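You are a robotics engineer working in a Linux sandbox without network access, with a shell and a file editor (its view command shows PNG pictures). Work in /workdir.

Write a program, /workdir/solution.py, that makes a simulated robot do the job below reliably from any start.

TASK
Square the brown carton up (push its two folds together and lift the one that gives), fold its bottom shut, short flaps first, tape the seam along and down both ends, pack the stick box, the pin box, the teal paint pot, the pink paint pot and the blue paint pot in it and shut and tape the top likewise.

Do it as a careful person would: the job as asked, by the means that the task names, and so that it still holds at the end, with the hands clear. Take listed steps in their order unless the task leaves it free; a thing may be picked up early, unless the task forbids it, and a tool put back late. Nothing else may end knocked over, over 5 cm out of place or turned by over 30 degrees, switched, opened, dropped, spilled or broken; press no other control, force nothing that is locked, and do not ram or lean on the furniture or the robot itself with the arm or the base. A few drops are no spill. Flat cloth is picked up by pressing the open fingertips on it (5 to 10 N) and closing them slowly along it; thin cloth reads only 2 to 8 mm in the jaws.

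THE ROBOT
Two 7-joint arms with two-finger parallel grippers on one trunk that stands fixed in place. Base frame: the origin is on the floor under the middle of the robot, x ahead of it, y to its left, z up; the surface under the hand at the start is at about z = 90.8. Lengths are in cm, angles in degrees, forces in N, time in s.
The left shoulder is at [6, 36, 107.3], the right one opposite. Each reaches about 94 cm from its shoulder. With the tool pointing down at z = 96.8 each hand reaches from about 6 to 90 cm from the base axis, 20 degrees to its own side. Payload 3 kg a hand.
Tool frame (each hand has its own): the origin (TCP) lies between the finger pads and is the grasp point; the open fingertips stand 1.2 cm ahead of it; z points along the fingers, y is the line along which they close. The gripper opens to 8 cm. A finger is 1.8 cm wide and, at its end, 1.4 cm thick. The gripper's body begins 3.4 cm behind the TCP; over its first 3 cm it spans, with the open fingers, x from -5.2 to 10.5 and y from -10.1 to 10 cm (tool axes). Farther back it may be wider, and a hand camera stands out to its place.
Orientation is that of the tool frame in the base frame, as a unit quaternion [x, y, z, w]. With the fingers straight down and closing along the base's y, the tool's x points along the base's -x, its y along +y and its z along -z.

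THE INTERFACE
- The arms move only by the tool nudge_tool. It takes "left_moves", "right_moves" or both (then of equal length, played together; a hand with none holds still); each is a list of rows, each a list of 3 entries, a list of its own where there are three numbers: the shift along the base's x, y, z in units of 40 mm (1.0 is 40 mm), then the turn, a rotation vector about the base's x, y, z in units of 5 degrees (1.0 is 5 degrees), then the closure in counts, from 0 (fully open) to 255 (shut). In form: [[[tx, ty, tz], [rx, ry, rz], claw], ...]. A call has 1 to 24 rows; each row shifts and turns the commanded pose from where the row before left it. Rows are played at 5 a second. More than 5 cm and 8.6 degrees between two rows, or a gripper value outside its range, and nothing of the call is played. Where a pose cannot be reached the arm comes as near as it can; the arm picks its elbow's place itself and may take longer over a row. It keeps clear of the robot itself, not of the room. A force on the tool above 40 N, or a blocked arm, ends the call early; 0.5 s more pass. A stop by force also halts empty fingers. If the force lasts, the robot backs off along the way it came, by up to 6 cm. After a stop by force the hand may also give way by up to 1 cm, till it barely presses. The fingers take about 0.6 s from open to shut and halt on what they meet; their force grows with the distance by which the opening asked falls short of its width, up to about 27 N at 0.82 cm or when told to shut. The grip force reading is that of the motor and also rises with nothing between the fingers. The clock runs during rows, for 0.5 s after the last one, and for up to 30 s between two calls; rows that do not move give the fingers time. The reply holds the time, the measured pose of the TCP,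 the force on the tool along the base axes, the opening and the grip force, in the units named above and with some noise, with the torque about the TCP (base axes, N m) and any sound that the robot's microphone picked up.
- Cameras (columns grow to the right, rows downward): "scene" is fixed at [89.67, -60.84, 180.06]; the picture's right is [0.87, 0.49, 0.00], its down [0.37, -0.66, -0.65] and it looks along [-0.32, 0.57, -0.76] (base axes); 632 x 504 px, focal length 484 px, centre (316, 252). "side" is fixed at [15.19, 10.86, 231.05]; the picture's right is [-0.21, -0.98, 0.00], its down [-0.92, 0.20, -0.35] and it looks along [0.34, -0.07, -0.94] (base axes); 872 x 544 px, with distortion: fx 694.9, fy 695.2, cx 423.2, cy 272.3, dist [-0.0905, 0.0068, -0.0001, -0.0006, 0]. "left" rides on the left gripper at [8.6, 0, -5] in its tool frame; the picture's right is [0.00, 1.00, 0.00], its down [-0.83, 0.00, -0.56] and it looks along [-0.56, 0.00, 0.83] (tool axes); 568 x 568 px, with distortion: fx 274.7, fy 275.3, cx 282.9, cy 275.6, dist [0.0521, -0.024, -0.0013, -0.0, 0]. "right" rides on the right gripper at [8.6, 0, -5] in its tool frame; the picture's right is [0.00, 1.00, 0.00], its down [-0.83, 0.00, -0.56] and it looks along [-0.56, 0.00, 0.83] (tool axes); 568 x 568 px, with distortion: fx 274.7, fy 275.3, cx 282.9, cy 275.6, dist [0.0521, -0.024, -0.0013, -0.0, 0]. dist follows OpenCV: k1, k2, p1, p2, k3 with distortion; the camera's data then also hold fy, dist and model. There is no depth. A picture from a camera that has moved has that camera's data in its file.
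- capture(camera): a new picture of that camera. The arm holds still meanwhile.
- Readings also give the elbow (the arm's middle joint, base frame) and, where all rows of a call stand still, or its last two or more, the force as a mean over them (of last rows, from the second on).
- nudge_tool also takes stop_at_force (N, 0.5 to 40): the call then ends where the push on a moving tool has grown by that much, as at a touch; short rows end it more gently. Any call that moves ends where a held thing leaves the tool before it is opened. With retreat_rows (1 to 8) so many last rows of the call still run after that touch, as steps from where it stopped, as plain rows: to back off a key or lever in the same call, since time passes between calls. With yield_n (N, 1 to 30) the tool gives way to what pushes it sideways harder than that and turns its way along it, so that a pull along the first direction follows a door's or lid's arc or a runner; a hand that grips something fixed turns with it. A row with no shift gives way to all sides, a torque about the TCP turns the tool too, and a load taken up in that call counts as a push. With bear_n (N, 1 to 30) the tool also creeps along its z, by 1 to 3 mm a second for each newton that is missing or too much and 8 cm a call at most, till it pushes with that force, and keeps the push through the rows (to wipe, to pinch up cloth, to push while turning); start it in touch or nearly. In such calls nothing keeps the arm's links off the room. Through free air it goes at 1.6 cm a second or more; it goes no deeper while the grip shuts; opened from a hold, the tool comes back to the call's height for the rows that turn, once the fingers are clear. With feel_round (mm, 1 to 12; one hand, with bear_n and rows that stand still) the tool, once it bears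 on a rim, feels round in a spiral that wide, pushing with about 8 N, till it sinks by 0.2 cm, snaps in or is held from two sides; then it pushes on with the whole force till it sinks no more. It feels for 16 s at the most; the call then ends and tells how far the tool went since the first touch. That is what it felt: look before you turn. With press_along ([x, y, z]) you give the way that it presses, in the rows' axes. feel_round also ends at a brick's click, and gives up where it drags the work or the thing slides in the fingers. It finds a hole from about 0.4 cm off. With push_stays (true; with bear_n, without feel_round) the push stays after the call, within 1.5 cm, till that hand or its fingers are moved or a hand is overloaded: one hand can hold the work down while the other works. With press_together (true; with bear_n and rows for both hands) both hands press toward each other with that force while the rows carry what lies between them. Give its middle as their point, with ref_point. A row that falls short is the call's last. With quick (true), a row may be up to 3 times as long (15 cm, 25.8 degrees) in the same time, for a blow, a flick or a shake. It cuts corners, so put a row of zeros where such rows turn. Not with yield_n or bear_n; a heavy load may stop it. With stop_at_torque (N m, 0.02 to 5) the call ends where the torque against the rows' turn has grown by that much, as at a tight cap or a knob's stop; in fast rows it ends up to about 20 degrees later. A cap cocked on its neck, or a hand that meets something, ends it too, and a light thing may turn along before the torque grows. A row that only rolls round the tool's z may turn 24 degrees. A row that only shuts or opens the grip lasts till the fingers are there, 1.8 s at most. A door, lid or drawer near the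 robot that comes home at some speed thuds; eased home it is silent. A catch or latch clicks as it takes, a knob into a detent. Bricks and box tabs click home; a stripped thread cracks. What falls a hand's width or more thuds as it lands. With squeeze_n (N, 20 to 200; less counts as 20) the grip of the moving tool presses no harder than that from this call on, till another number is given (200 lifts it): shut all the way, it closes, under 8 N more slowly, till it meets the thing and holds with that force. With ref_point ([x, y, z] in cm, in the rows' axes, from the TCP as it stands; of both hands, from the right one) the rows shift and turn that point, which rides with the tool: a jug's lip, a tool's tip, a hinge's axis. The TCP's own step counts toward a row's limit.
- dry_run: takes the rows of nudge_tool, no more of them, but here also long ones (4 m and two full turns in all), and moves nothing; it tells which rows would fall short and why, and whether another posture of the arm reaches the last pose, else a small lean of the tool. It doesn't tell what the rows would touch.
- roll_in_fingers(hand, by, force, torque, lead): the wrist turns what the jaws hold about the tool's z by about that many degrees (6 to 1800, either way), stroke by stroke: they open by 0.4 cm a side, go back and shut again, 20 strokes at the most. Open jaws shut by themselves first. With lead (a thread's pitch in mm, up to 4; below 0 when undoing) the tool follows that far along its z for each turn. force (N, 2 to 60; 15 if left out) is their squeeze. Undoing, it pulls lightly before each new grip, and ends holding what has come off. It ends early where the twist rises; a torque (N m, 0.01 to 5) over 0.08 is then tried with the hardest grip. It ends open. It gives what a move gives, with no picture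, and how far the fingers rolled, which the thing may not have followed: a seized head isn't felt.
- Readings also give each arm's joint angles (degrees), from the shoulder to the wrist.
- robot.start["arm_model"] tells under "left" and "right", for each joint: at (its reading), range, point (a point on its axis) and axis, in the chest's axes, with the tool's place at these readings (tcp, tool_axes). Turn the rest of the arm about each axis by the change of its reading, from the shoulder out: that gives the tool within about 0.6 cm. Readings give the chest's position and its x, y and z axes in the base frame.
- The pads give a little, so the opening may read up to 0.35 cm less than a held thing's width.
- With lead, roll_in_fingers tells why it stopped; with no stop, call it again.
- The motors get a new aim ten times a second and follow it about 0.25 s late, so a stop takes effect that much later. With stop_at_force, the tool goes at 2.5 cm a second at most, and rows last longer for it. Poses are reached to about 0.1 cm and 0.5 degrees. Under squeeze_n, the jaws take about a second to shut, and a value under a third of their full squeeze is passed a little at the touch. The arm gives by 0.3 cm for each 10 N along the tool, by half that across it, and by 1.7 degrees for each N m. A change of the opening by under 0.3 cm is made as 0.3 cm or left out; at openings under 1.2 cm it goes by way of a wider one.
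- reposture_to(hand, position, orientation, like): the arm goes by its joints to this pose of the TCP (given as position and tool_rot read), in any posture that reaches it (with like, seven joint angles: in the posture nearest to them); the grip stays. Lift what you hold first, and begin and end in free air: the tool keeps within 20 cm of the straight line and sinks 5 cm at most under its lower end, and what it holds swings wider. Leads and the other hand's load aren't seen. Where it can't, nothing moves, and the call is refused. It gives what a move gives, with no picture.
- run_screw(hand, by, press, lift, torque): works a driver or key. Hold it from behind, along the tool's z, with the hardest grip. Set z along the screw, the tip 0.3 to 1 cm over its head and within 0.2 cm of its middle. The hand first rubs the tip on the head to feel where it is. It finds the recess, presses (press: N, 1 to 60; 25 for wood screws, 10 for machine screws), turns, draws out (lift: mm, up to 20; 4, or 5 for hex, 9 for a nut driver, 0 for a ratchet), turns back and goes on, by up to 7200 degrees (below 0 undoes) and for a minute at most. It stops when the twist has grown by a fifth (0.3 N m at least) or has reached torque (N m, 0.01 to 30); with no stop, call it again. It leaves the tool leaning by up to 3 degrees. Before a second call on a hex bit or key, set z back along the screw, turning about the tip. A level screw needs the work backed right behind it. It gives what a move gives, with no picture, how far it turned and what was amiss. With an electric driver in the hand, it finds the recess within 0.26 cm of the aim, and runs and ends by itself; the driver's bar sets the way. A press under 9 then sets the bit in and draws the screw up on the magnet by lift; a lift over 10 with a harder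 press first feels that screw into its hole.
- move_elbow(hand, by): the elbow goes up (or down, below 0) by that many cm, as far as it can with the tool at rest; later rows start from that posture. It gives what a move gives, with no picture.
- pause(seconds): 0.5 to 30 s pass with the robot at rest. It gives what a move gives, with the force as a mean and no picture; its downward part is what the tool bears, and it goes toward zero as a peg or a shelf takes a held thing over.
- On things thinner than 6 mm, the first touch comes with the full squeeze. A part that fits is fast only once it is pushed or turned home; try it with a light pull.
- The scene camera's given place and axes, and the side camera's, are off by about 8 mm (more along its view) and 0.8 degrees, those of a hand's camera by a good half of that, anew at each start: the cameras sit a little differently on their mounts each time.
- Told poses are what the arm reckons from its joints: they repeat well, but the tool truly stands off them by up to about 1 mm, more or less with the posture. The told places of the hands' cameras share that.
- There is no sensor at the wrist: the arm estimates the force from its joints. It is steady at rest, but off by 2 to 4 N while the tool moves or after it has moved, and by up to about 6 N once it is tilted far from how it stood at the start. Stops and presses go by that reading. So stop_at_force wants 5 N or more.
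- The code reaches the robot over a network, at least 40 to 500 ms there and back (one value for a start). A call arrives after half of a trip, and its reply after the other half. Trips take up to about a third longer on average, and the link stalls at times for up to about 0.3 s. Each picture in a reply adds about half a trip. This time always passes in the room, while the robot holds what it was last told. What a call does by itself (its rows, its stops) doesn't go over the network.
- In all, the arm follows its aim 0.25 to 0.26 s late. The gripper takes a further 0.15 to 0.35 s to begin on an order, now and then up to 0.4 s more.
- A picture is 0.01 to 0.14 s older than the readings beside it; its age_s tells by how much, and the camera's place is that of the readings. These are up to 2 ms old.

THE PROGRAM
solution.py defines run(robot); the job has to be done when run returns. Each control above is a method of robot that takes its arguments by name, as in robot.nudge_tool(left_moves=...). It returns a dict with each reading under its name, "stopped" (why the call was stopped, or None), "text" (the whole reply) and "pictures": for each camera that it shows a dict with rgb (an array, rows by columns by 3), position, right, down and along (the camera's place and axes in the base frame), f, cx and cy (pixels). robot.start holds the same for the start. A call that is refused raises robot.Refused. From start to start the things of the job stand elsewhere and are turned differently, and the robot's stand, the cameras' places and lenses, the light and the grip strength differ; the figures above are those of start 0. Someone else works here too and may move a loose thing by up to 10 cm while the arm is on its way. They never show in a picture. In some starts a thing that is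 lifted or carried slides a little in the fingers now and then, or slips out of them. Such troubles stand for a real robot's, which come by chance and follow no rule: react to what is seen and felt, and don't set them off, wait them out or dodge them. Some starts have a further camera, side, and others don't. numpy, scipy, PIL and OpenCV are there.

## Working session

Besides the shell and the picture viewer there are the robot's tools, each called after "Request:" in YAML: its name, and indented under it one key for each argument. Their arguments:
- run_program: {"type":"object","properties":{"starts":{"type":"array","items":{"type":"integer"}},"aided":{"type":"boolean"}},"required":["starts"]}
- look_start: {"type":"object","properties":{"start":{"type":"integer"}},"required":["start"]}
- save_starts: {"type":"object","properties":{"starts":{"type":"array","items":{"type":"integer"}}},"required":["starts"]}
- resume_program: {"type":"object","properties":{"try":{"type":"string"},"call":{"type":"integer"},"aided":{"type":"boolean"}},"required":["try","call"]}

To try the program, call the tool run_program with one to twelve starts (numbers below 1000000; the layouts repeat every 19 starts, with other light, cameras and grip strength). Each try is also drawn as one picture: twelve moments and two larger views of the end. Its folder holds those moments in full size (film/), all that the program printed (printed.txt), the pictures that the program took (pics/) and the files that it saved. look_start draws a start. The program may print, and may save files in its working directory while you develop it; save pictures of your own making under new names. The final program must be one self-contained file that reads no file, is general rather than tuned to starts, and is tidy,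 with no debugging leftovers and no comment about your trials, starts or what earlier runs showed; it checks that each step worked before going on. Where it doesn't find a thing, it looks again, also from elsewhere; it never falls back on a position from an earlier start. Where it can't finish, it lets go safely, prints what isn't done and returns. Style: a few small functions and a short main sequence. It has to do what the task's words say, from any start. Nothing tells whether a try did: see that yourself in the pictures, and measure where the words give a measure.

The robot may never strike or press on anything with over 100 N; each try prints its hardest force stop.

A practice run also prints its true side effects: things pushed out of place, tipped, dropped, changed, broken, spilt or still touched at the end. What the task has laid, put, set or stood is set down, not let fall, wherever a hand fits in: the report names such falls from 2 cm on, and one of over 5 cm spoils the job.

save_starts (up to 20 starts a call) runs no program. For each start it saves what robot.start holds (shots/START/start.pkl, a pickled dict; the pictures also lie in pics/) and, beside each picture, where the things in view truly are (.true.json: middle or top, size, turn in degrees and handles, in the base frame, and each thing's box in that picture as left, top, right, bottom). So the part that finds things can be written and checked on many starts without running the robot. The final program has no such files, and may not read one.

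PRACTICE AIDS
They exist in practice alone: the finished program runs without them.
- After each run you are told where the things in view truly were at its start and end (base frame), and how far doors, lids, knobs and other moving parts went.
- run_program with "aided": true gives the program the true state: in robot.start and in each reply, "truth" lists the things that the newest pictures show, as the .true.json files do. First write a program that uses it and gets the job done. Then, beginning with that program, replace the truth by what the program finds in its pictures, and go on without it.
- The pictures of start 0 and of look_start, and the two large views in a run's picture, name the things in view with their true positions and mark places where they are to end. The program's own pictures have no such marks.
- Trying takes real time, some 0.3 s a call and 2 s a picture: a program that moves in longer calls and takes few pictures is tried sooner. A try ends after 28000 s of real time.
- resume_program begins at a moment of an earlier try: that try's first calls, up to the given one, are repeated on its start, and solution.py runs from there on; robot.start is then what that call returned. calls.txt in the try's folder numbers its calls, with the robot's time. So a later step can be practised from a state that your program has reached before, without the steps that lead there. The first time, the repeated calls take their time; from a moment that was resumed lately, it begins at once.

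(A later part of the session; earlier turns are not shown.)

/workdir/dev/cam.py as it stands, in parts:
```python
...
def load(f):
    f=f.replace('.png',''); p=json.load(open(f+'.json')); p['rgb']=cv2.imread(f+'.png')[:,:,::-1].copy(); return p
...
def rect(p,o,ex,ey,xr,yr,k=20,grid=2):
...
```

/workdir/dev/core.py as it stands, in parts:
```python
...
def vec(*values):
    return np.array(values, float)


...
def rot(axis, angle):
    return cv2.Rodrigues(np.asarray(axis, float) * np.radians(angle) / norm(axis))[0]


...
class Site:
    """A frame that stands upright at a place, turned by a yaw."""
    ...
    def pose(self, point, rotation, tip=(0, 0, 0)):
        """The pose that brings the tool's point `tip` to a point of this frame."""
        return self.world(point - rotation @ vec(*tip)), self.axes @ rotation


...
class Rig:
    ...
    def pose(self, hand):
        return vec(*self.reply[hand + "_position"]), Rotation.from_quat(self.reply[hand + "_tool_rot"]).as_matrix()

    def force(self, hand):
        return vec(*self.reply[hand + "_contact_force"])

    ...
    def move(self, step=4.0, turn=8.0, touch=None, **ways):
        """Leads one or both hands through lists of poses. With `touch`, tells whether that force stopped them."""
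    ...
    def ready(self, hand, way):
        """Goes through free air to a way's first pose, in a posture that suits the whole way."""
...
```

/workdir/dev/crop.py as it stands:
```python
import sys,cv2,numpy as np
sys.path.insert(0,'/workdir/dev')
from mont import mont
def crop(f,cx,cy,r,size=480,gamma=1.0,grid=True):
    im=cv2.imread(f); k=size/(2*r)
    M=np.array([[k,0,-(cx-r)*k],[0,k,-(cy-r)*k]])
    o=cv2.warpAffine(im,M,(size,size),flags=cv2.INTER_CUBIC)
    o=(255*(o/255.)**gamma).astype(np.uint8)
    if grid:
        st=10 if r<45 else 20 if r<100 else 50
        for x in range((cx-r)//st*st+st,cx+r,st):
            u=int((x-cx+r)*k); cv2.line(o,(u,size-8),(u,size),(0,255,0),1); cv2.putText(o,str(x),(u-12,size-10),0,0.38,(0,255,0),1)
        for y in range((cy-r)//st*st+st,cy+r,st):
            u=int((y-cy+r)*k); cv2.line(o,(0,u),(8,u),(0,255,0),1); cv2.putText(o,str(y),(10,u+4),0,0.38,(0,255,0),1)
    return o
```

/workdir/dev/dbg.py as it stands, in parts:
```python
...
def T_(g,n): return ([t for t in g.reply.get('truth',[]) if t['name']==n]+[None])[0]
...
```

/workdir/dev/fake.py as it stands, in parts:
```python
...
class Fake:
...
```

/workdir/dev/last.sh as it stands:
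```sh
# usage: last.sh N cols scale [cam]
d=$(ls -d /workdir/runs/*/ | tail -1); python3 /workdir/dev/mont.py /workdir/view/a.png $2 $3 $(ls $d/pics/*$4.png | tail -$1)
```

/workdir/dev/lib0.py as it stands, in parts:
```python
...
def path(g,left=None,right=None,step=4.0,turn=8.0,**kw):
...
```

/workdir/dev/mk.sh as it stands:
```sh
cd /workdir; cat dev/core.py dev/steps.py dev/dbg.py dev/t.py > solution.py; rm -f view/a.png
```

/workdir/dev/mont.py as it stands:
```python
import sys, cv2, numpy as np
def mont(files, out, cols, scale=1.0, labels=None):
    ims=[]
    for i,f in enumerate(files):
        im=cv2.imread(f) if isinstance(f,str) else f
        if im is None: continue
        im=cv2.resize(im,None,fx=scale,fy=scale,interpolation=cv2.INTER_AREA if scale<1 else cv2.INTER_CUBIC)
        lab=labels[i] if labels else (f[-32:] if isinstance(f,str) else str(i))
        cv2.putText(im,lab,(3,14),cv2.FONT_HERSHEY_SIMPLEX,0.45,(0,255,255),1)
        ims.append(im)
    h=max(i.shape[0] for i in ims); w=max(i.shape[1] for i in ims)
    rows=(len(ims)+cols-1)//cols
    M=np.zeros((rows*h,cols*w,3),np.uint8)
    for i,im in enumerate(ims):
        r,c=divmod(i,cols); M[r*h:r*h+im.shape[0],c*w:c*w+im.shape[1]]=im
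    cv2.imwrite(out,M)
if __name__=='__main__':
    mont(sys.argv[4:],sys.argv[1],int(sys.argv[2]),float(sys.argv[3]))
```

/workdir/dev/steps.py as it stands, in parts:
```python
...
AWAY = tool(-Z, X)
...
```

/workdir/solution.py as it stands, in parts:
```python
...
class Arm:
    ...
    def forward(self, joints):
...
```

Request:
resume_program:
  try: "022_start6"
  call: 64
  aided: true

```text
start 6: the program ran to its end; ended at 296 s after 76 calls; force stops 0; side effects: none; picture: runs/038_start6/film.png
truly, at the start (base frame, cm): brown carton middle [71.6, -4.2, 92.2], turned -90.0 degrees; stick box middle [86.7, 21.0, 93.4], turned 1.0 degrees; brown carton inside top [67.1, -4.2, 100.8], turned -90.0 degrees; pin box middle [69.1, 33.3, 93.8], turned -5.0 degrees; teal paint pot middle [91.1, 13.1, 94.0], turned -58.0 degrees; pink paint pot middle [90.3, 0.0, 94.0], turned -87.0 degrees; blue paint pot middle [55.0, -49.4, 94.0], turned 129.0 degrees; brown carton right bottom flap middle [62.6, -24.7, 92.5], turned to -0.0 degrees (shut 90.0, open 0.0); brown carton back bottom flap middle [62.2, -21.2, 93.2], turned to 0.0 degrees (shut 90.0, open 0.0); brown carton right wall middle [71.6, -24.8, 92.5], turned to 2.0 degrees (shut 90.0, open 0.0); brown carton back wall middle [71.6, -21.2, 93.2], turned to 178.0 degrees (shut 90.0, open 0.0); brown carton right top flap middle [80.6, -24.7, 92.5], turned to -0.0 degrees (shut 90.0, open 0.0); brown carton back top flap middle [80.9, -21.2, 93.2], turned to 0.0 degrees (shut 90.0, open 0.0); blue tape gun middle [76.9, -47.7, 94.9], turned 8.0 degrees; brown carton front bottom flap middle [62.2, -4.2, 92.2], turned to 0.0 degrees (shut 90.0, open 0.0); brown carton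 left bottom flap middle [62.6, -0.7, 92.9], turned to 0.0 degrees (shut 90.0, open 0.0)
truly, at the end (base frame, cm): brown carton middle [66.7, -11.5, 105.6], turned -11.0 degrees; stick box middle [86.7, 21.0, 93.4], turned 1.0 degrees; brown carton inside top [68.4, -3.0, 110.1], turned -11.0 degrees; teal paint pot middle [91.1, 13.1, 94.0], turned -58.0 degrees; pink paint pot middle [90.3, 0.0, 94.0], turned -87.0 degrees; blue paint pot middle [55.0, -49.4, 94.0], turned 129.0 degrees; blue tape gun middle [77.7, -47.7, 94.9], turned 8.0 degrees; brown carton back bottom flap middle [69.7, 1.2, 110.7], turned to 90.3 degrees (shut 90.0, open 0.0); brown carton back wall middle [70.6, 5.5, 105.6], turned to 91.9 degrees (shut 90.0, open 0.0); brown carton right bottom flap middle [76.4, -4.4, 110.3], turned to 90.0 degrees (shut 90.0, open 0.0); brown carton left bottom flap middle [60.9, -1.6, 110.3], turned to 90.0 degrees (shut 90.0, open 0.0); brown carton front bottom flap middle [67.5, -7.2, 110.7], turned to 90.3 degrees (shut 90.0, open 0.0); brown carton left wall middle [56.7, -0.7, 105.6], turned to 88.1 degrees (shut 90.0, open 0.0); brown carton right wall middle [80.6, -5.3, 105.6], turned to 88.1 degrees (shut 90.0, open 0.0); brown carton back top flap middle [70.5, 5.3, 96.3], turned to 1.7 degrees (shut 90.0, open 0.0); brown carton left top flap middle [56.7, -0.7, 96.7], turned to 0.0 degrees (shut 90.0, open 0.0)
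truly, parts that move: brown carton right bottom flap turns from 90 (shut) to 0 (open) degrees: -0 at the start, -0 to 92.5 on the way, 90 at the end; brown carton back bottom flap turns from 90 (shut) to 0 (open) degrees: 0 at the start, 0 to 90.3 on the way, 90.3 at the end; brown carton right wall turns from 90 (shut) to 0 (open) degrees: 2 at the start, 2 to 88.8 on the way, 88.1 at the end; brown carton back wall turns from 90 (shut) to 0 (open) degrees: 178 at the start, 91.2 to 178 on the way, 91.9 at the end; brown carton right top flap turns from 90 (shut) to 0 (open) degrees: -0 at the start, -0 to -0 on the way, -0 at the end; brown carton back top flap turns from 90 (shut) to 0 (open) degrees: 0 at the start, -0.6 to 1.7 on the way, 1.7 at the end; brown carton front bottom flap turns from 90 (shut) to 0 (open) degrees: 0 at the start, -0.4 to 90.3 on the way, 90.3 at the end; brown carton left bottom flap turns from 90 (shut) to 0 (open) degrees: 0 at the start, 0 to 92.5 on the way, 90 at the end
1.7, 105.6, -11.0, 90) [-0.7, -0.4, 18.0] [5.0, -2.7, 5.6] 7.89 2.21 rip l[-0.11, -0.25, 1.2]
      gun [ 0.07  0.07 -0.19]
beside 236.6 bbf=90 fbf=90 lbf=90 rbf=90 rw=88 (66.7, -11.5, 105.6, -11.0, 90) [0.9, -0.7, 15.4] [1.7, -2.0, 6.0] 8.0 2.21  l[0.04, -0.07, 0.79]
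top0 241.4 bbf=90 fbf=90 lbf=90 rbf=90 rw=88 (66.7, -11.5, 105.6, -11.0, 90) [1.1, 0.1, 14.9] [2.6, -3.0, 4.9] 8.0 2.23 rip, rip, rip l[0.05, -0.05, 0.79]
top-8 247.9 bbf=90 fbf=90 lbf=90 rbf=90 rw=88 (66.7, -11.5, 105.6, -11.0, 90) [0.9, -0.1, 15.4] [2.3, -2.2, -0.1] 8.0 2.28  l[0.06, -0.05, 0.79]
top-12 251.3 bbf=90 fbf=90 lbf=90 rbf=90 rw=88 (66.7, -11.5, 105.6, -11.0, 90) [0.9, -0.7, 15.8] [2.7, -2.1, -0.7] 8.0 2.28 rip, rip, rip l[0.06, -0.06, 0.79]
      gun [ 0.04  0.29 -0.22]
edge 254.1 bbf=90 fbf=90 lbf=90 rbf=90 rw=88 (66.7, -11.5, 105.6, -11.0, 90) [1.4, -0.8, 15.4] [2.9, -2.2, 1.8] 8.0 2.32  l[0.05, -0.05, 0.79]
down 256.3 bbf=90 fbf=90 lbf=90 rbf=90 rw=88 (66.7, -11.5, 105.6, -11.0, 90) [1.6, -0.6, 15.8] [0.3, -1.6, 3.1] 8.0 2.67 rip l[0.05, -0.05, 0.79]
down 258.9 bbf=90 fbf=90 lbf=90 rbf=90 rw=88 (66.7, -11.5, 105.6, -11.0, 90) [1.3, -0.5, 16.1] [0.5, -0.9, 4.3] 8.0 3.15  l[0.04, -0.05, 0.79]
      gun [-1.01  1.8  -0.08]
48 260.9 bbf=90 fbf=90 lbf=90 rbf=90 rw=88 (66.7, -11.5, 105.6, -11.0, 90) [1.2, -0.3, 16.0] [0.6, -2.3, 4.2] 8.0 3.31  l[0.04, -0.05, 0.79]
42 262.2 bbf=90 fbf=90 lbf=90 rbf=90 rw=88 (66.7, -11.5, 105.6, -11.0, 90) [0.9, 0.5, 15.7] [0.7, -1.0, 5.0] 8.0 3.43  l[0.04, -0.04, 0.79]
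37 263.6 bbf=90 fbf=90 lbf=90 rbf=90 rw=88 (66.7, -11.5, 105.6, -11.0, 90) [1.0, 0.3, 16.0] [1.6, -3.2, 6.6] 8.0 3.54  l[0.04, -0.05, 0.79]
      gun [ 0.58 -0.03 -1.05]
laid 285.9 bbf=90 fbf=90 lbf=90 rbf=90 rw=88 (66.7, -11.5, 105.6, -11.0, 90) [1.6, 0.7, 1.4] [2.5, -1.0, 0.6] 8.0 2.21 
      gun [ 0.71 -0.04 -0.33]
{'name': 'blue tape gun', 'centre': [77.7, -47.7, 94.9], 'size': [30.7, 12.5, 5.8], 'yaw': 8.0, 'tilt': 0, 'foot_top_z': [92.0, 97.8], 'handles': [[68.7, -50.7, 94.9]]}
FAILED stopped (left hand): the arm was blocked (forearm on something outside); the commanded pose is now the measured one [('main', 395), ('turn_over', 359), ('ready', 209)]
 296.4 bbf=90 fbf=90 lbf=90 rbf=90 rw=88 (66.7, -11.5, 105.6, -11.0, 90) [1.3, 0.4, 0.6] [1.6, -1.0, -2.3] 8.0 4.99 
 l p [71.41, 11.55, 123.72] aim [ 71.41  11.55 123.72] T [-0.43, 0.26, -0.45] q [3, 26, 3, 70, 55, 89, -57]
 r p [72.36, -50.22, 108.8] aim [ 72.26 -50.09 108.9 ] T [0.11, 0.19, 0.03] q [10, 15, -26, 102, 17, 49, -31]
```

```bash
cd /workdir; cut -c1-210 runs/038_start6/printed.txt | head -36 | sed 's/(66.7, -11.5, 105.6, -11.0, 90)//; s/bbf=90 fbf=90 lbf=90 rbf=90 rw=88//'; ls runs/038_start6/pics runs/038_start6/film; sh dev/last.sh 5 3 0.9
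```

```text
pinched 119.5 lbf=69 rbf=67 rw=89 (58.4, -2.4, 105.6, -88.0, 90) [0.2, 0.5, 0.2] [0.6, 0.0, -1.8] 0.35 0.35 
flared 120.7 lbf=69 rbf=67 rw=89 (58.4, -2.4, 105.6, -88.0, 90) [0.4, 0.6, 0.1] [0.6, 0.0, -1.9] 0.35 0.35 
turned 125.4 lbf=69 rbf=67 rw=89 (66.9, -11.5, 105.7, -10.0, 90) [0.9, 0.7, -0.1] [-1.1, 0.1, -1.8] 0.35 0.35 
held 145.4 lbf=92 rbf=92 rw=88 (66.8, -11.4, 105.6, -10.0, 90) [0.8, -0.4, 2.6] [1.0, -1.2, -2.4] 7.98 0.32 
45 149.7 fbf=44 lbf=92 rbf=92 rw=88 (66.8, -11.3, 105.6, -10.0, 90) [0.5, 0.9, 2.4] [1.1, -3.9, 0.5] 7.98 0.35 
61 154.8 fbf=60 lbf=89 rbf=87 rw=88 (66.8, -11.3, 105.7, -10.0, 90) [0.8, -0.6, -0.1] [0.7, -2.1, 1.4] 8.0 0.35 
20 158.8 bbf=16 fbf=60 lbf=89 rbf=87 rw=88 (66.8, -11.7, 105.6, -11.0, 90) [2.4, 7.1, 1.8] [1.0, -7.2, -1.8] 8.0 0.32 
40 160.4 bbf=36 fbf=60 lbf=89 rbf=88 rw=89 (66.8, -11.8, 105.6, -11.0, 90) [2.0, 5.6, 3.1] [1.3, -7.6, -1.9] 8.0 0.32 
60 162.0 bbf=57 fbf=61 lbf=89 rbf=89 rw=89 (66.8, -11.8, 105.6, -11.0, 90) [0.1, 6.3, 3.7] [1.7, -7.8, -1.8] 8.0 0.32 
88 163.8 bbf=83 fbf=61 lbf=89 rbf=90 rw=88 (66.7, -11.8, 105.7, -11.0, 90) [1.5, 3.6, 6.5] [1.0, -6.9, -2.4] 8.0 0.32 
up 166.3 bbf=40 fbf=60 lbf=89 rbf=88 rw=88 (66.8, -11.5, 105.8, -11.0, 90) [0.7, -0.5, 0.9] [1.2, -1.8, 0.0] 8.0 0.32 
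astride 172.3 bbf=57 fbf=61 lbf=89 rbf=89 rw=88 (66.7, -11.6, 105.6, -11.0, 90) [0.6, 3.0, 7.9] [0.6, -3.3, -2.0] 8.0 0.35 
out 176.2 bbf=58 fbf=61 lbf=89 rbf=89 rw=88 (66.7, -11.7, 105.6, -11.0, 90) [1.3, 1.0, 8.3] [1.6, -3.0, -1.4] 8.0 1.24 
low 179.8 bbf=72 fbf=72 lbf=89 rbf=89 rw=88 (66.7, -11.7, 105.6, -11.0, 90) [2.9, 0.1, 10.9] [-0.6, -3.1, -1.8] 7.98 1.24  l[-0.06, -0.21, 0.76]
down 186.3  (66.7, -11.7, 105.6, -11.0, 90) [-1.4, 1.1, 17.6] [-0.5, -2.9, -1.8] 7.87 1.24  l[-0.11, -0.25, 1.21]
hanging 205.2  (66.7, -11.7, 105.6, -11.0, 90) [-0.7, 0.3, 17.9] [2.6, -3.7, -7.2] 7.89 2.21  l[-0.1, -0.23, 1.21]
      gun [ 0.01  0.03 -0.39]
over 210.9  (66.7, -11.7, 105.6, -11.0, 90) [-1.4, -0.1, 18.0] [2.1, -3.8, -5.8] 7.89 2.21  l[-0.1, -0.23, 1.21]
      gun [-0.04 -0.01 -0.46]
wall 216.5  (66.7, -11.7, 105.6, -11.0, 90) [-1.4, -0.3, 18.0] [9.9, -3.4, -5.1] 7.89 2.25  l[-0.11, -0.27, 1.2]
      gun [-0.04  0.2  -0.45]
up 220.5  (66.7, -11.7, 105.6, -11.0, 90) [-1.1, -0.1, 18.1] [4.6, -2.8, -6.7] 7.89 2.23  l[-0.11, -0.25, 1.21]
      gun [ 0.01  0.18 -0.41]
edge 223.4  (66.7, -11.7, 105.6, -11.0, 90) [-0.8, -0.3, 17.8] [1.9, -3.6, -5.5] 7.89 2.21  l[-0.11, -0.25, 1.21]
      gun [ 0.15  0.02 -0.35]
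top 224.8  (66.7, -11.7, 105.6, -11.0, 90) [-0.5, -0.4, 17.7] [3.9, -3.2, -2.4] 7.89 2.21 rip l[-0.11, -0.25, 1.2]
      gun [ 0.08  0.01 -0.43]
top6 226.0  (66.7, -11.7, 105.6, -11.0, 90) [-0.7, -0.4, 18.0] [5.0, -2.7, 5.6] 7.89 2.21 rip l[-0.11, -0.25, 1.2]
      gun [ 0.07  0.07 -0.19]
beside 236.6   [0.9, -0.7, 15.4] [1.7, -2.0, 6.0] 8.0 2.21  l[0.04, -0.07, 0.79]
top0 241.4   [1.1, 0.1, 14.9] [2.6, -3.0, 4.9] 8.0 2.23 rip, rip, rip l[0.05, -0.05, 0.79]
top-8 247.9   [0.9, -0.1, 15.4] [2.3, -2.2, -0.1] 8.0 2.28  l[0.06, -0.05, 0.79]
top-12 251.3   [0.9, -0.7, 15.8] [2.7, -2.1, -0.7] 8.0 2.28 rip, rip, rip l[0.06, -0.06, 0.79]
      gun [ 0.04  0.29 -0.22]
edge 254.1   [1.4, -0.8, 15.4] [2.9, -2.2, 1.8] 8.0 2.32  l[0.05, -0.05, 0.79]
down 256.3   [1.6, -0.6, 15.8] [0.3, -1.6, 3.1] 8.0 2.67 rip l[0.05, -0.05, 0.79]
runs/038_start6/film:
00_107s.png
01_125s.png
02_132s.png
03_150s.png
04_170s.png
05_180s.png
06_201s.png
07_212s.png
08_236s.png
09_267s.png
10_284s.png
11_296s.png

runs/038_start6/pics:
138_left.json
138_left.png
139_right.json
139_right.png
148_left.json
148_left.png
176_scene.json
176_scene.png
177_left.json
177_left.png
```

View /workdir/view/a.png

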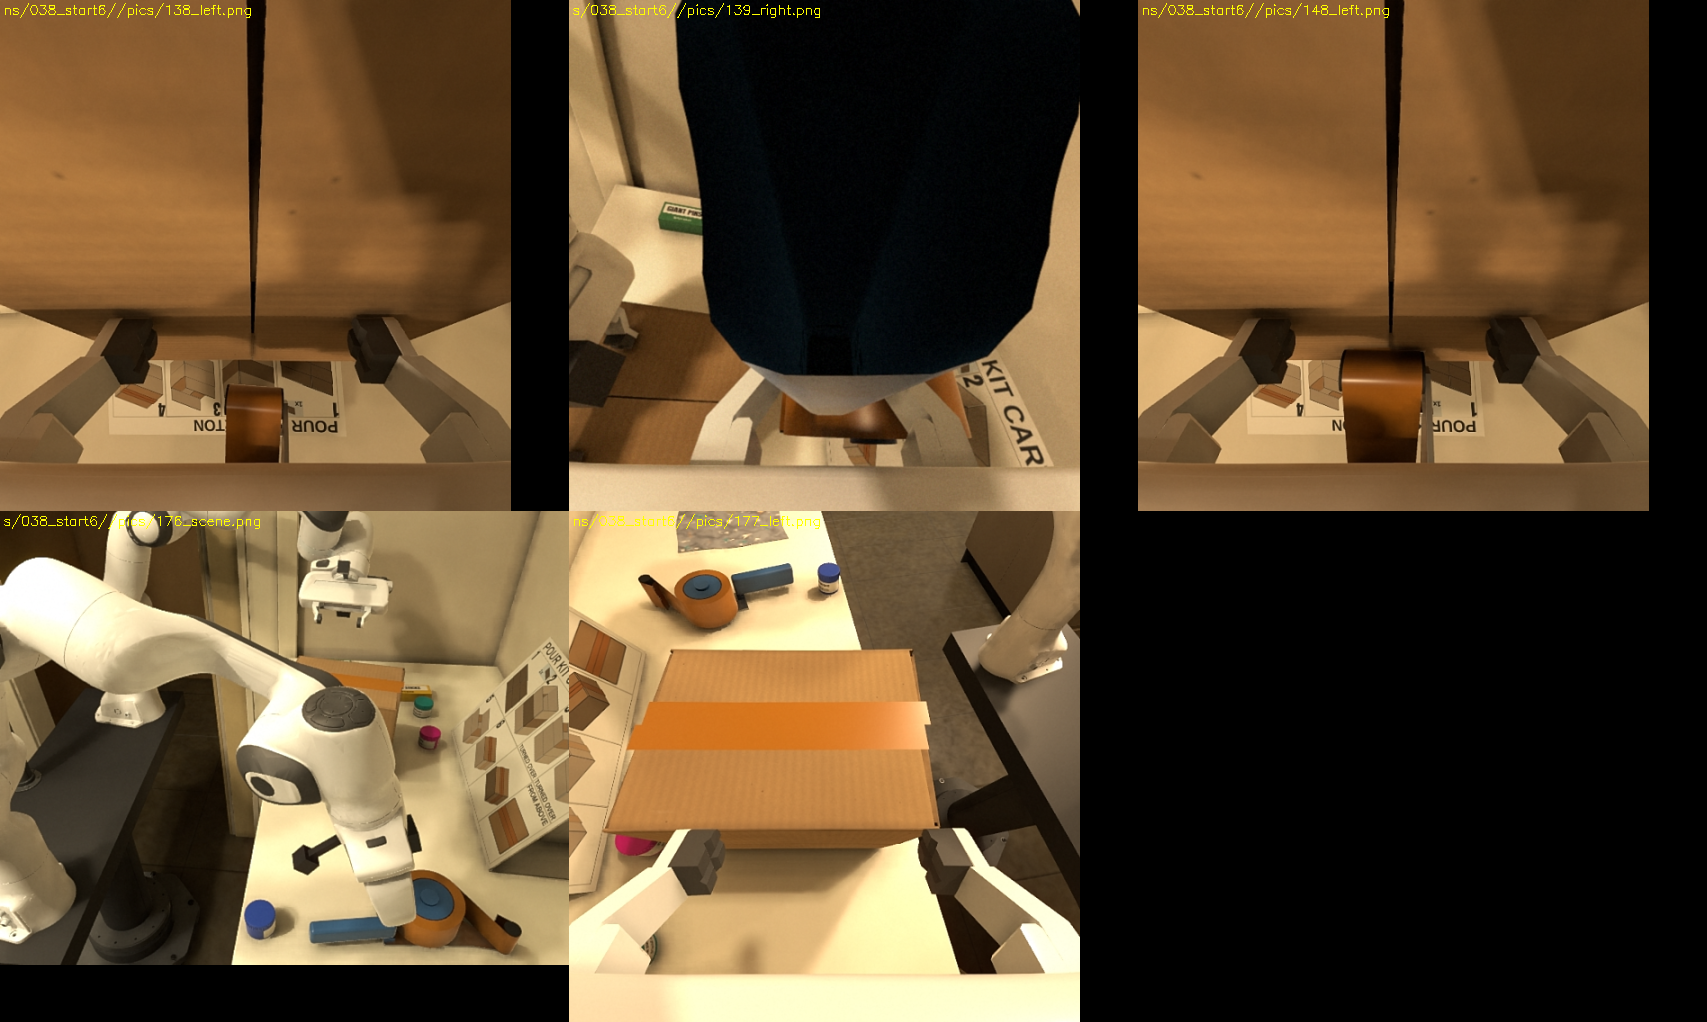

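```bash
cd /workdir
cat > /tmp/lay.py <<'E'
import sys; sys.path.insert(0,'/workdir/dev')
from cam import *
import glob
ims=[]
for n in range(19):
    T={}
    for f in glob.glob(f'/workdir/shots/{n}/pics/*.true.json'):
        for t in json.load(open(f))['things']: T[t['name']]=t
    c=T['brown carton']; z=c['foot_top_z'][0]
    f=lambda k,y=0:('%3.0f,%3.0f'%tuple(T[k]['centre'][:2])+('/%4.0f'%T[k]['yaw'] if y else '')) if k in T else '-'
    g=T['blue tape gun']
    print('%2d'%n,z,'C',f('brown carton',1),'G %3.0f,%3.0f/%4.0f'%(*g['handles'][0][:2],g['yaw']),'B',f('blue paint pot'),'T',f('teal paint pot'),'P',f('pink paint pot'),'pin',f('pin box',1),'st',f('stick box',1))
    p=load(f'/workdir/shots/{n}/pics/000_scene')
    ims.append(rect(p,[0,0,z],[0,-1,0],[1,0,0],[-80,70],[35,120],k=2.6,grid=20))
mont(ims,'/workdir/view/a.png',4)
E
python3 /tmp/lay.py
```

```text
Traceback (most recent call last):
  File "/tmp/lay.py", line 11, in <module>
    g=T['blue tape gun']
      ~^^^^^^^^^^^^^^^^^
KeyError: 'blue tape gun'
```

View /workdir/view/a.png

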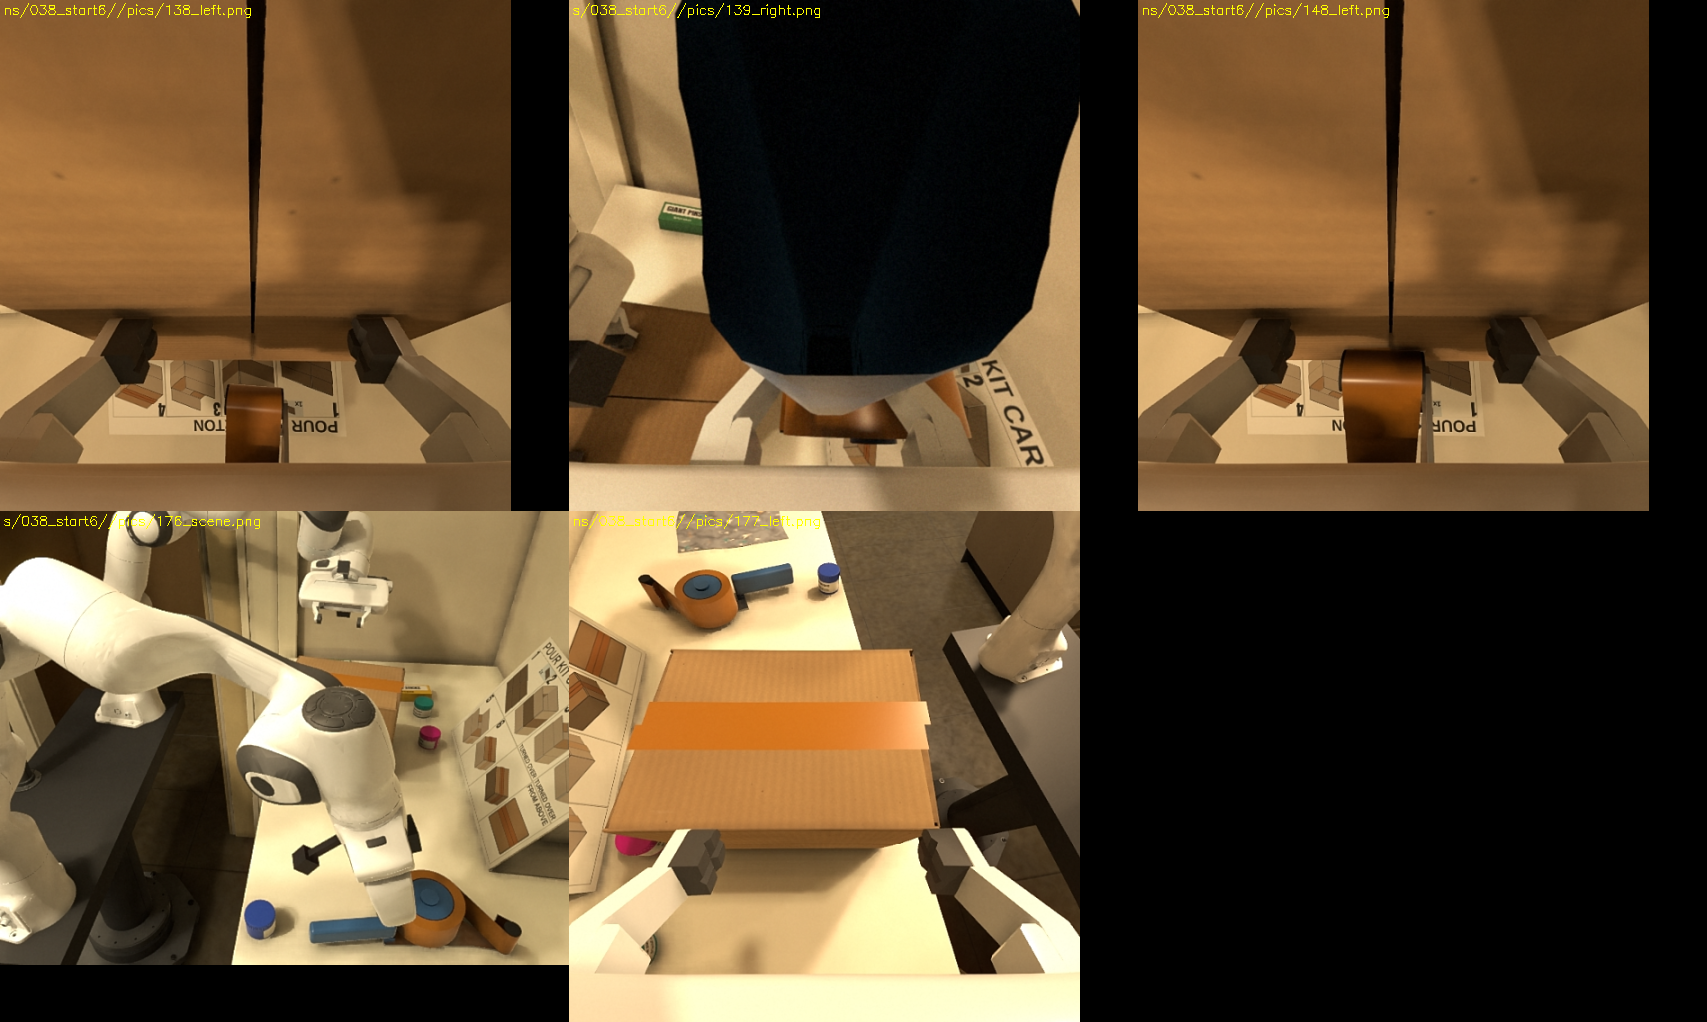

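```bash
cd /workdir; rm view/a.png; sed -i "s/g=T\['blue tape gun'\]/g=T.get('blue tape gun',{'handles':[[0,0,0]],'yaw':0})/" /tmp/lay.py; python3 /tmp/lay.py
```

```text
 0 90.8 C  66,  1/ -75 G   0,  0/   0 B  60,-40 T  85, 22 P  67, 25 pin  59, 40/ -40 st  95, 32/  92
 1 91.9 C  70, 19/ -89 G   0,  0/   0 B  55,-24 T  66, 53 P  75, 55 pin  64, 39/ 107 st  89, 49/ 148
 2 91.4 C  66, -7/-100 G  66,-50/   8 B  54,-40 T  86, 16 P  61, 25 pin  72, 30/ 176 st  70, 15/ -17
 3 90.1 C  78,-10/-118 G   0,  0/   0 B  57,-43 T  71, 30 P  66, 18 pin  76, 11/  10 st  89, 21/ -83
 4 91.1 C  69,  1/ -89 G   0,  0/   0 B  56,-33 T  95, 27 P  66, 24 pin  68, 34/ 149 st  84, 26/ 100Traceback (most recent call last):
  File "/tmp/lay.py", line 9, in <module>
    c=T['brown carton']; z=c['foot_top_z'][0]
      ~^^^^^^^^^^^^^^^^
KeyError: 'brown carton'
```

View /workdir/view/a.png

```text
The path /workdir/view/a.png does not exist. Please provide a valid path.
```

```bash
cd /workdir; python3 - <<'E'
s=open('/tmp/lay.py').read()
s=s.replace("c=T['brown carton']; z=c['foot_top_z'][0]","z=min(t['foot_top_z'][0] for t in T.values() if 'foot_top_z' in t)")
s=s.replace("g=T.get('blue tape gun',","g=T.get(([k for k in T if 'gun' in k]+[0])[0],")
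open('/tmp/lay.py','w').write(s)
E
python3 /tmp/lay.py
```

```text
 0 90.8 C  66,  1/ -75 G   0,  0/   0 B  60,-40 T  85, 22 P  67, 25 pin  59, 40/ -40 st  95, 32/  92
 1 91.9 C  70, 19/ -89 G   0,  0/   0 B  55,-24 T  66, 53 P  75, 55 pin  64, 39/ 107 st  89, 49/ 148
 2 91.4 C  66, -7/-100 G  66,-50/   8 B  54,-40 T  86, 16 P  61, 25 pin  72, 30/ 176 st  70, 15/ -17
 3 90.1 C  78,-10/-118 G   0,  0/   0 B  57,-43 T  71, 30 P  66, 18 pin  76, 11/  10 st  89, 21/ -83
 4 91.1 C  69,  1/ -89 G   0,  0/   0 B  56,-33 T  95, 27 P  66, 24 pin  68, 34/ 149 st  84, 26/ 100
 5 91.1 C - G  69,-37/  15 B  56,-36 T  61, 36 P  66, 48 pin  70, 34/ 116 st  88, 31/-179
 6 92.0 C  72, -4/ -90 G  68,-51/   8 B  55,-49 T  91, 13 P  90,  0 pin  69, 33/  -5 st  87, 21/   1
 7 91.9 C  74,  4/ -87 G   0,  0/   0 B  61,-36 T  76, 21 P  69, 20 pin  75, 34/ -92 st  98, 34/ -19
 8 91.5 C  73, 10/ -86 G   0,  0/   0 B  60,-31 T  60, 31 P  66, 46 pin  75, 32/  18 st  89, 42/ -53
 9 90.3 C  69, 17/ -72 G  75,-26/  13 B  61,-14 T  69, 37 P  63, 60 pin  78, 38/  43 st  94, 50/-157
10 90.6 C  67,  8/ -80 G   0,  0/   0 B  64,-33 T  57, 50 P  57, 30 pin  70, 34/ -56 st  87, 45/  30
11 90.2 C  72,  6/ -86 G   0,  0/   0 B  59,-30 T  60, 24 P  78, 44 pin  76, 24/ 107 st  94, 32/  37
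12 90.3 C  73,  6/ -92 G  66,-36/   9 B  53,-28 T  57, -3 P  84, 24 pin  58, 50/-114 st  76, 46/ -47
13 91.5 C  76,  7/-104 G   0,  0/   0 B  60,-41 T  58, 42 P  52, 25 pin  85, 26/-170 st  82, 38/ -45
14 91.5 C  72,  2/ -84 G  69,-37/  12 B  56,-30 T  63, 44 P  58, 33 pin  75, 42/ -73 st  79, 24/ -13
15 91.2 C  61, 10/ -89 G   0,  0/   0 B  52,-24 T  69, 30 P  82, 45 pin  61, 44/ 161 st  86, 30/  85
16 91.1 C  64, -5/ -85 G   0,  0/   0 B  54,-40 T  81,  6 P  67, 33 pin  71, 16/ 175 st  80, 26/  36
17 91.0 C  69, 10/ -80 G   0,  0/   0 B  67,-24 T  82, 43 P  68, 44 pin  66, 30/ -73 st  87, 33/  10
18 91.5 C  72,  6/ -83 G   0,  0/   0 B  62,-44 T  54, 20 P  66, 26 pin  76, 27/  62 st  98, 29/-106
```

View /workdir/view/a.png

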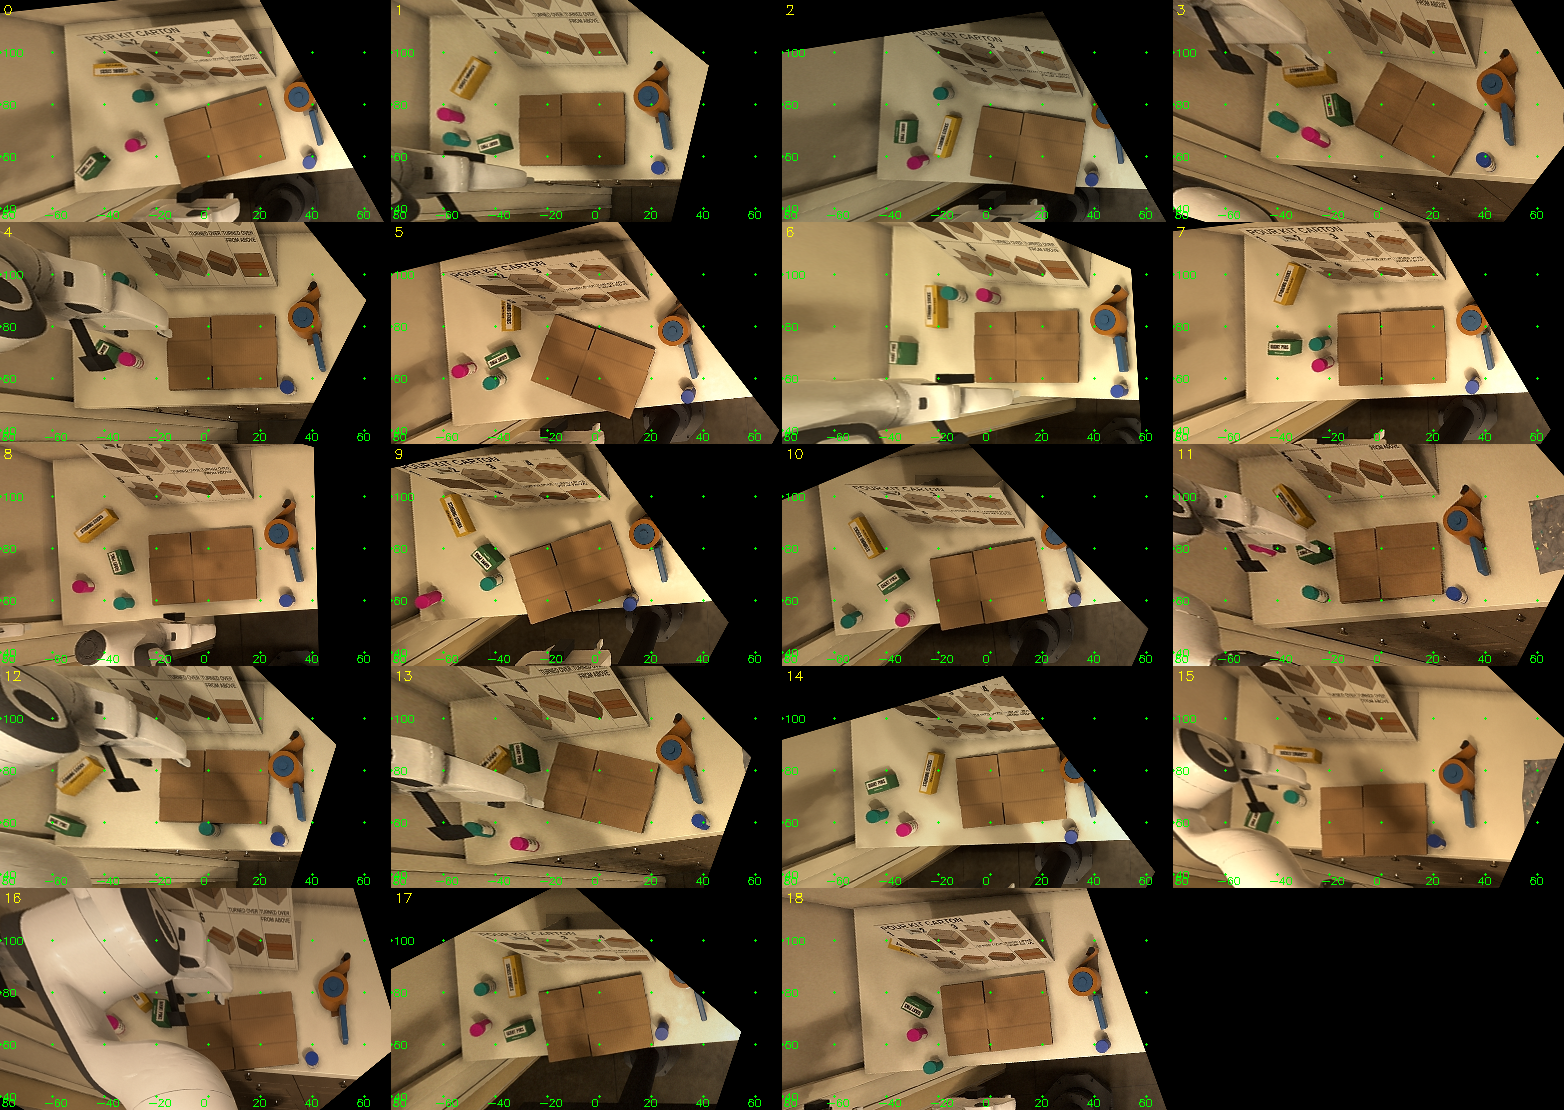

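```bash
cd /workdir
cp /tmp/lay.py dev/lay.py; cp dev/t.py dev/t_chain.py; cat > dev/t.py <<'E'
def main(g):
    def drag(name,top,lean,by,turn,op,off=(0,0,0),h='left'):
        t=T_(g,name); s=Site(vec(*t['centre'][:2],top)+off,-10)
        at=lambda s,z:s.pose(vec(0,0,z),rot(Y,-lean)@AWAY,tip=(-.9,0,1.2))
        e=Site(s.at+by,s.yaw+turn)
        g.opening[h]=op
        g.ready(h,[at(s,14),at(s,0),at(e,0)])
        g.move(**{h:[at(s,1)]},step=2); f=g.force(h)
        g.move(**{h:[at(s,-.35)]},step=.3); print(name,t['centre'],t['yaw'],g.force(h)-f)
        g.move(**{h:[at(e,-.35)]},step=.7,turn=3); f=g.force(h)-f
        g.move(**{h:[at(e,12)]},step=2); t=T_(g,name); print('   ',t['centre'],t['yaw'],t['tilt'],f)
    drag('stick box',94.8,45,vec(-10,2,0),-30,8)
    drag('teal paint pot',96,45,vec(-2,8,0),0,0)
    drag('brown carton',92.75,20,vec(-3,0,0),0,8,off=(0,-8,0))
E
sh dev/mk.sh
```

```text
(no output)
```

Request:
run_program:
  starts: [6]
  aided: true

```text
start 6: the program ran to its end; ended at 11 s after 4 calls; force stops 0; side effects: none; picture: runs/039_start6/film.png
truly, at the start (base frame, cm): brown carton middle [71.6, -4.2, 92.2], turned -90.0 degrees; stick box middle [86.7, 21.0, 93.4], turned 1.0 degrees; brown carton inside top [67.1, -4.2, 100.8], turned -90.0 degrees; pin box middle [69.1, 33.3, 93.8], turned -5.0 degrees; teal paint pot middle [91.1, 13.1, 94.0], turned -58.0 degrees; pink paint pot middle [90.3, 0.0, 94.0], turned -87.0 degrees; blue paint pot middle [55.0, -49.4, 94.0], turned 129.0 degrees; brown carton right bottom flap middle [62.6, -24.7, 92.5], turned to -0.0 degrees (shut 90.0, open 0.0); brown carton back bottom flap middle [62.2, -21.2, 93.2], turned to 0.0 degrees (shut 90.0, open 0.0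); brown carton right wall middle [71.6, -24.8, 92.5], turned to 2.0 degrees (shut 90.0, open 0.0); brown carton back wall middle [71.6, -21.2, 93.2], turned to 178.0 degrees (shut 90.0, open 0.0); brown carton right top flap middle [80.6, -24.7, 92.5], turned to -0.0 degrees (shut 90.0, open 0.0); brown carton back top flap middle [80.9, -21.2, 93.2], turned to 0.0 degrees (shut 90.0, open 0.0); blue tape gun middle [76.9, -47.7, 94.9], turned 8.0 degrees; brown carton front bottom flap middle [62.2, -4.2, 92.2], turned to 0.0 degrees (shut 90.0, open 0.0); brown carton left bottom flap middle [62.6, -0.7, 92.9], turned to 0.0 degrees (shut 90.0, open 0.0)
truly, at the end (base frame, cm): brown carton middle [71.6, -4.2, 92.2], turned -90.0 degrees; stick box middle [86.7, 21.0, 93.4], turned 1.0 degrees; brown carton inside top [67.1, -4.2, 100.8], turned -90.0 degrees; pin box middle [69.1, 33.3, 93.8], turned -5.0 degrees; teal paint pot middle [91.1, 13.1, 94.0], turned -58.0 degrees; pink paint pot middle [90.3, 0.0, 94.0], turned -87.0 degrees; blue paint pot middle [55.0, -49.4, 94.0], turned 129.0 degrees; brown carton left top flap middle [80.6, -0.7, 92.9], turned to 0.0 degrees (shut 90.0, open 0.0); brown carton right bottom flap middle [62.6, -24.7, 92.5], turned to -0.0 degrees (shut 90.0, open 0.0); brown carton back bottom flap middle [62.2, -21.2, 93.2], turned to 0.0 degrees (shut 90.0, open 0.0); brown carton left wall middle [71.6, -0.7, 92.9], turned to 2.0 degrees (shut 90.0, open 0.0); brown carton front top flap middle [80.9, -4.2, 92.2], turned to 0.0 degrees (shut 90.0, open 0.0); wide side unit top drawer middle [74.1, 5.9, 76.0], slid to 0.0 (shut 0.0, open 40.0); brown carton right wall middle [71.6, -24.8, 92.5], turned to 2.0 degrees (shut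 90.0, open 0.0); brown carton back wall middle [71.6, -21.2, 93.2], turned to 178.0 degrees (shut 90.0, open 0.0); brown carton left bottom flap middle [62.6, -0.7, 92.9], turned to 0.0 degrees (shut 90.0, open 0.0)
truly, parts that move: brown carton right bottom flap turns from 90 (shut) to 0 (open) degrees: -0 at the start, -0 to -0 on the way, -0 at the end; brown carton back bottom flap turns from 90 (shut) to 0 (open) degrees: 0 at the start, 0 to 0 on the way, 0 at the end; brown carton right wall turns from 90 (shut) to 0 (open) degrees: 2 at the start, 2 to 2 on the way, 2 at the end; brown carton back wall turns from 90 (shut) to 0 (open) degrees: 178 at the start, 178 to 178 on the way, 178 at the end; brown carton right top flap turns from 90 (shut) to 0 (open) degrees: -0 at the start, -0 to -0 on the way, -0 at the end; brown carton back top flap turns from 90 (shut) to 0 (open) degrees: 0 at the start, 0 to 0 on the way, 0 at the end; brown carton front bottom flap turns from 90 (shut) to 0 (open) degrees: 0 at the start, 0 to 0 on the way, 0 at the end; brown carton left bottom flap turns from 90 (shut) to 0 (open) degrees: 0 at the start, 0 to 0 on the way, 0 at the end
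stick box [86.7, 21.0, 93.4] 1.0 [ 0.3 -0.2 -0.6]
FAILED the arm was stopped: stopped in row 5 (left hand): the arm was blocked (forearm on something outside); the commanded pose is now the measured one [('main', 398), ('drag', 396), ('move', 178)]
 10.9  (71.6, -4.2, 92.2, -90.0, 0) [0.0, 0.7, 0.5] [0.6, 0.5, -0.7] 8.0 8.0 
 l p [84.69, 21.2, 95.95] aim [84.69 21.2  95.95] T [-0.03, 0.03, -0.31] q [1, 40, 9, 96, -6, 0, -182]
 r p [56.24, -30.25, 115.84] aim [ 56.23 -30.21 115.86] T [-0.08, -0.02, -0.01] q [2, -10, 3, 116, 0, 73, 6]
```

```bash
cd /workdir; cat > /tmp/k.py <<'E'
import sys; sys.path.insert(0,'/workdir/dev')
from fake import *
from solution import *
F=Fake()
for h,q in (('left',[-4,29,23,97,19,49,-87]),('left',[3,26,3,70,55,89,-57]),('left',[1,40,9,96,-6,0,-182]),('left',[0,0,0,90,0,90,0]),('right',[0,0,0,90,0,90,0])):
    t,R,P,A=F.arm[h].forward(q); print(h,'elbow',P[3].round(),A[3].round(2),'p5',P[4].round(),'wrist',P[5].round(1),A[5].round(2),'p7',P[6].round())
E
python3 /tmp/k.py; cat runs/039_start6/calls.txt; python3 dev/mont.py view/a.png 1 0.9 $(ls runs/039_start6/film/*|tail -1)
```

```text
left elbow [ 28.  34. 131.] [ 0.28  0.94 -0.19] p5 [ 62.  21. 117.] wrist [ 62.3  21.4 116.9] [ 0.07  0.89 -0.44] p7 [ 71.  16. 108.]
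left elbow [ 27.  34. 132.] [ 0.1   0.99 -0.02] p5 [ 66.  31. 136.] wrist [ 66.1  30.7 136.3] [-0.03  0.56 -0.83] p7 [ 73.  21. 130.]
left elbow [ 33.  34. 126.] [ 0.14  0.99 -0.1 ] p5 [ 65.  28. 105.] wrist [ 64.6  27.6 104.7] [ 0.21  0.98 -0.03] p7 [ 78.  25. 103.]
left elbow [ 14.  36. 139.] [-0.  1. -0.] p5 [ 53.  36. 147.] wrist [ 52.6  36.  147.2] [-0.  1.  0.] p7 [ 61.  36. 136.]
right elbow [ 14. -36. 139.] [-0.  1.  0.] p5 [ 53. -36. 147.] wrist [ 52.6 -36.  147.2] [-0.  1. -0.] p7 [ 61. -36. 136.]
1 5.3 s reposture_to
2 7.5 s nudge_tool
3 9.3 s nudge_tool
4 10.9 s nudge_tool
```

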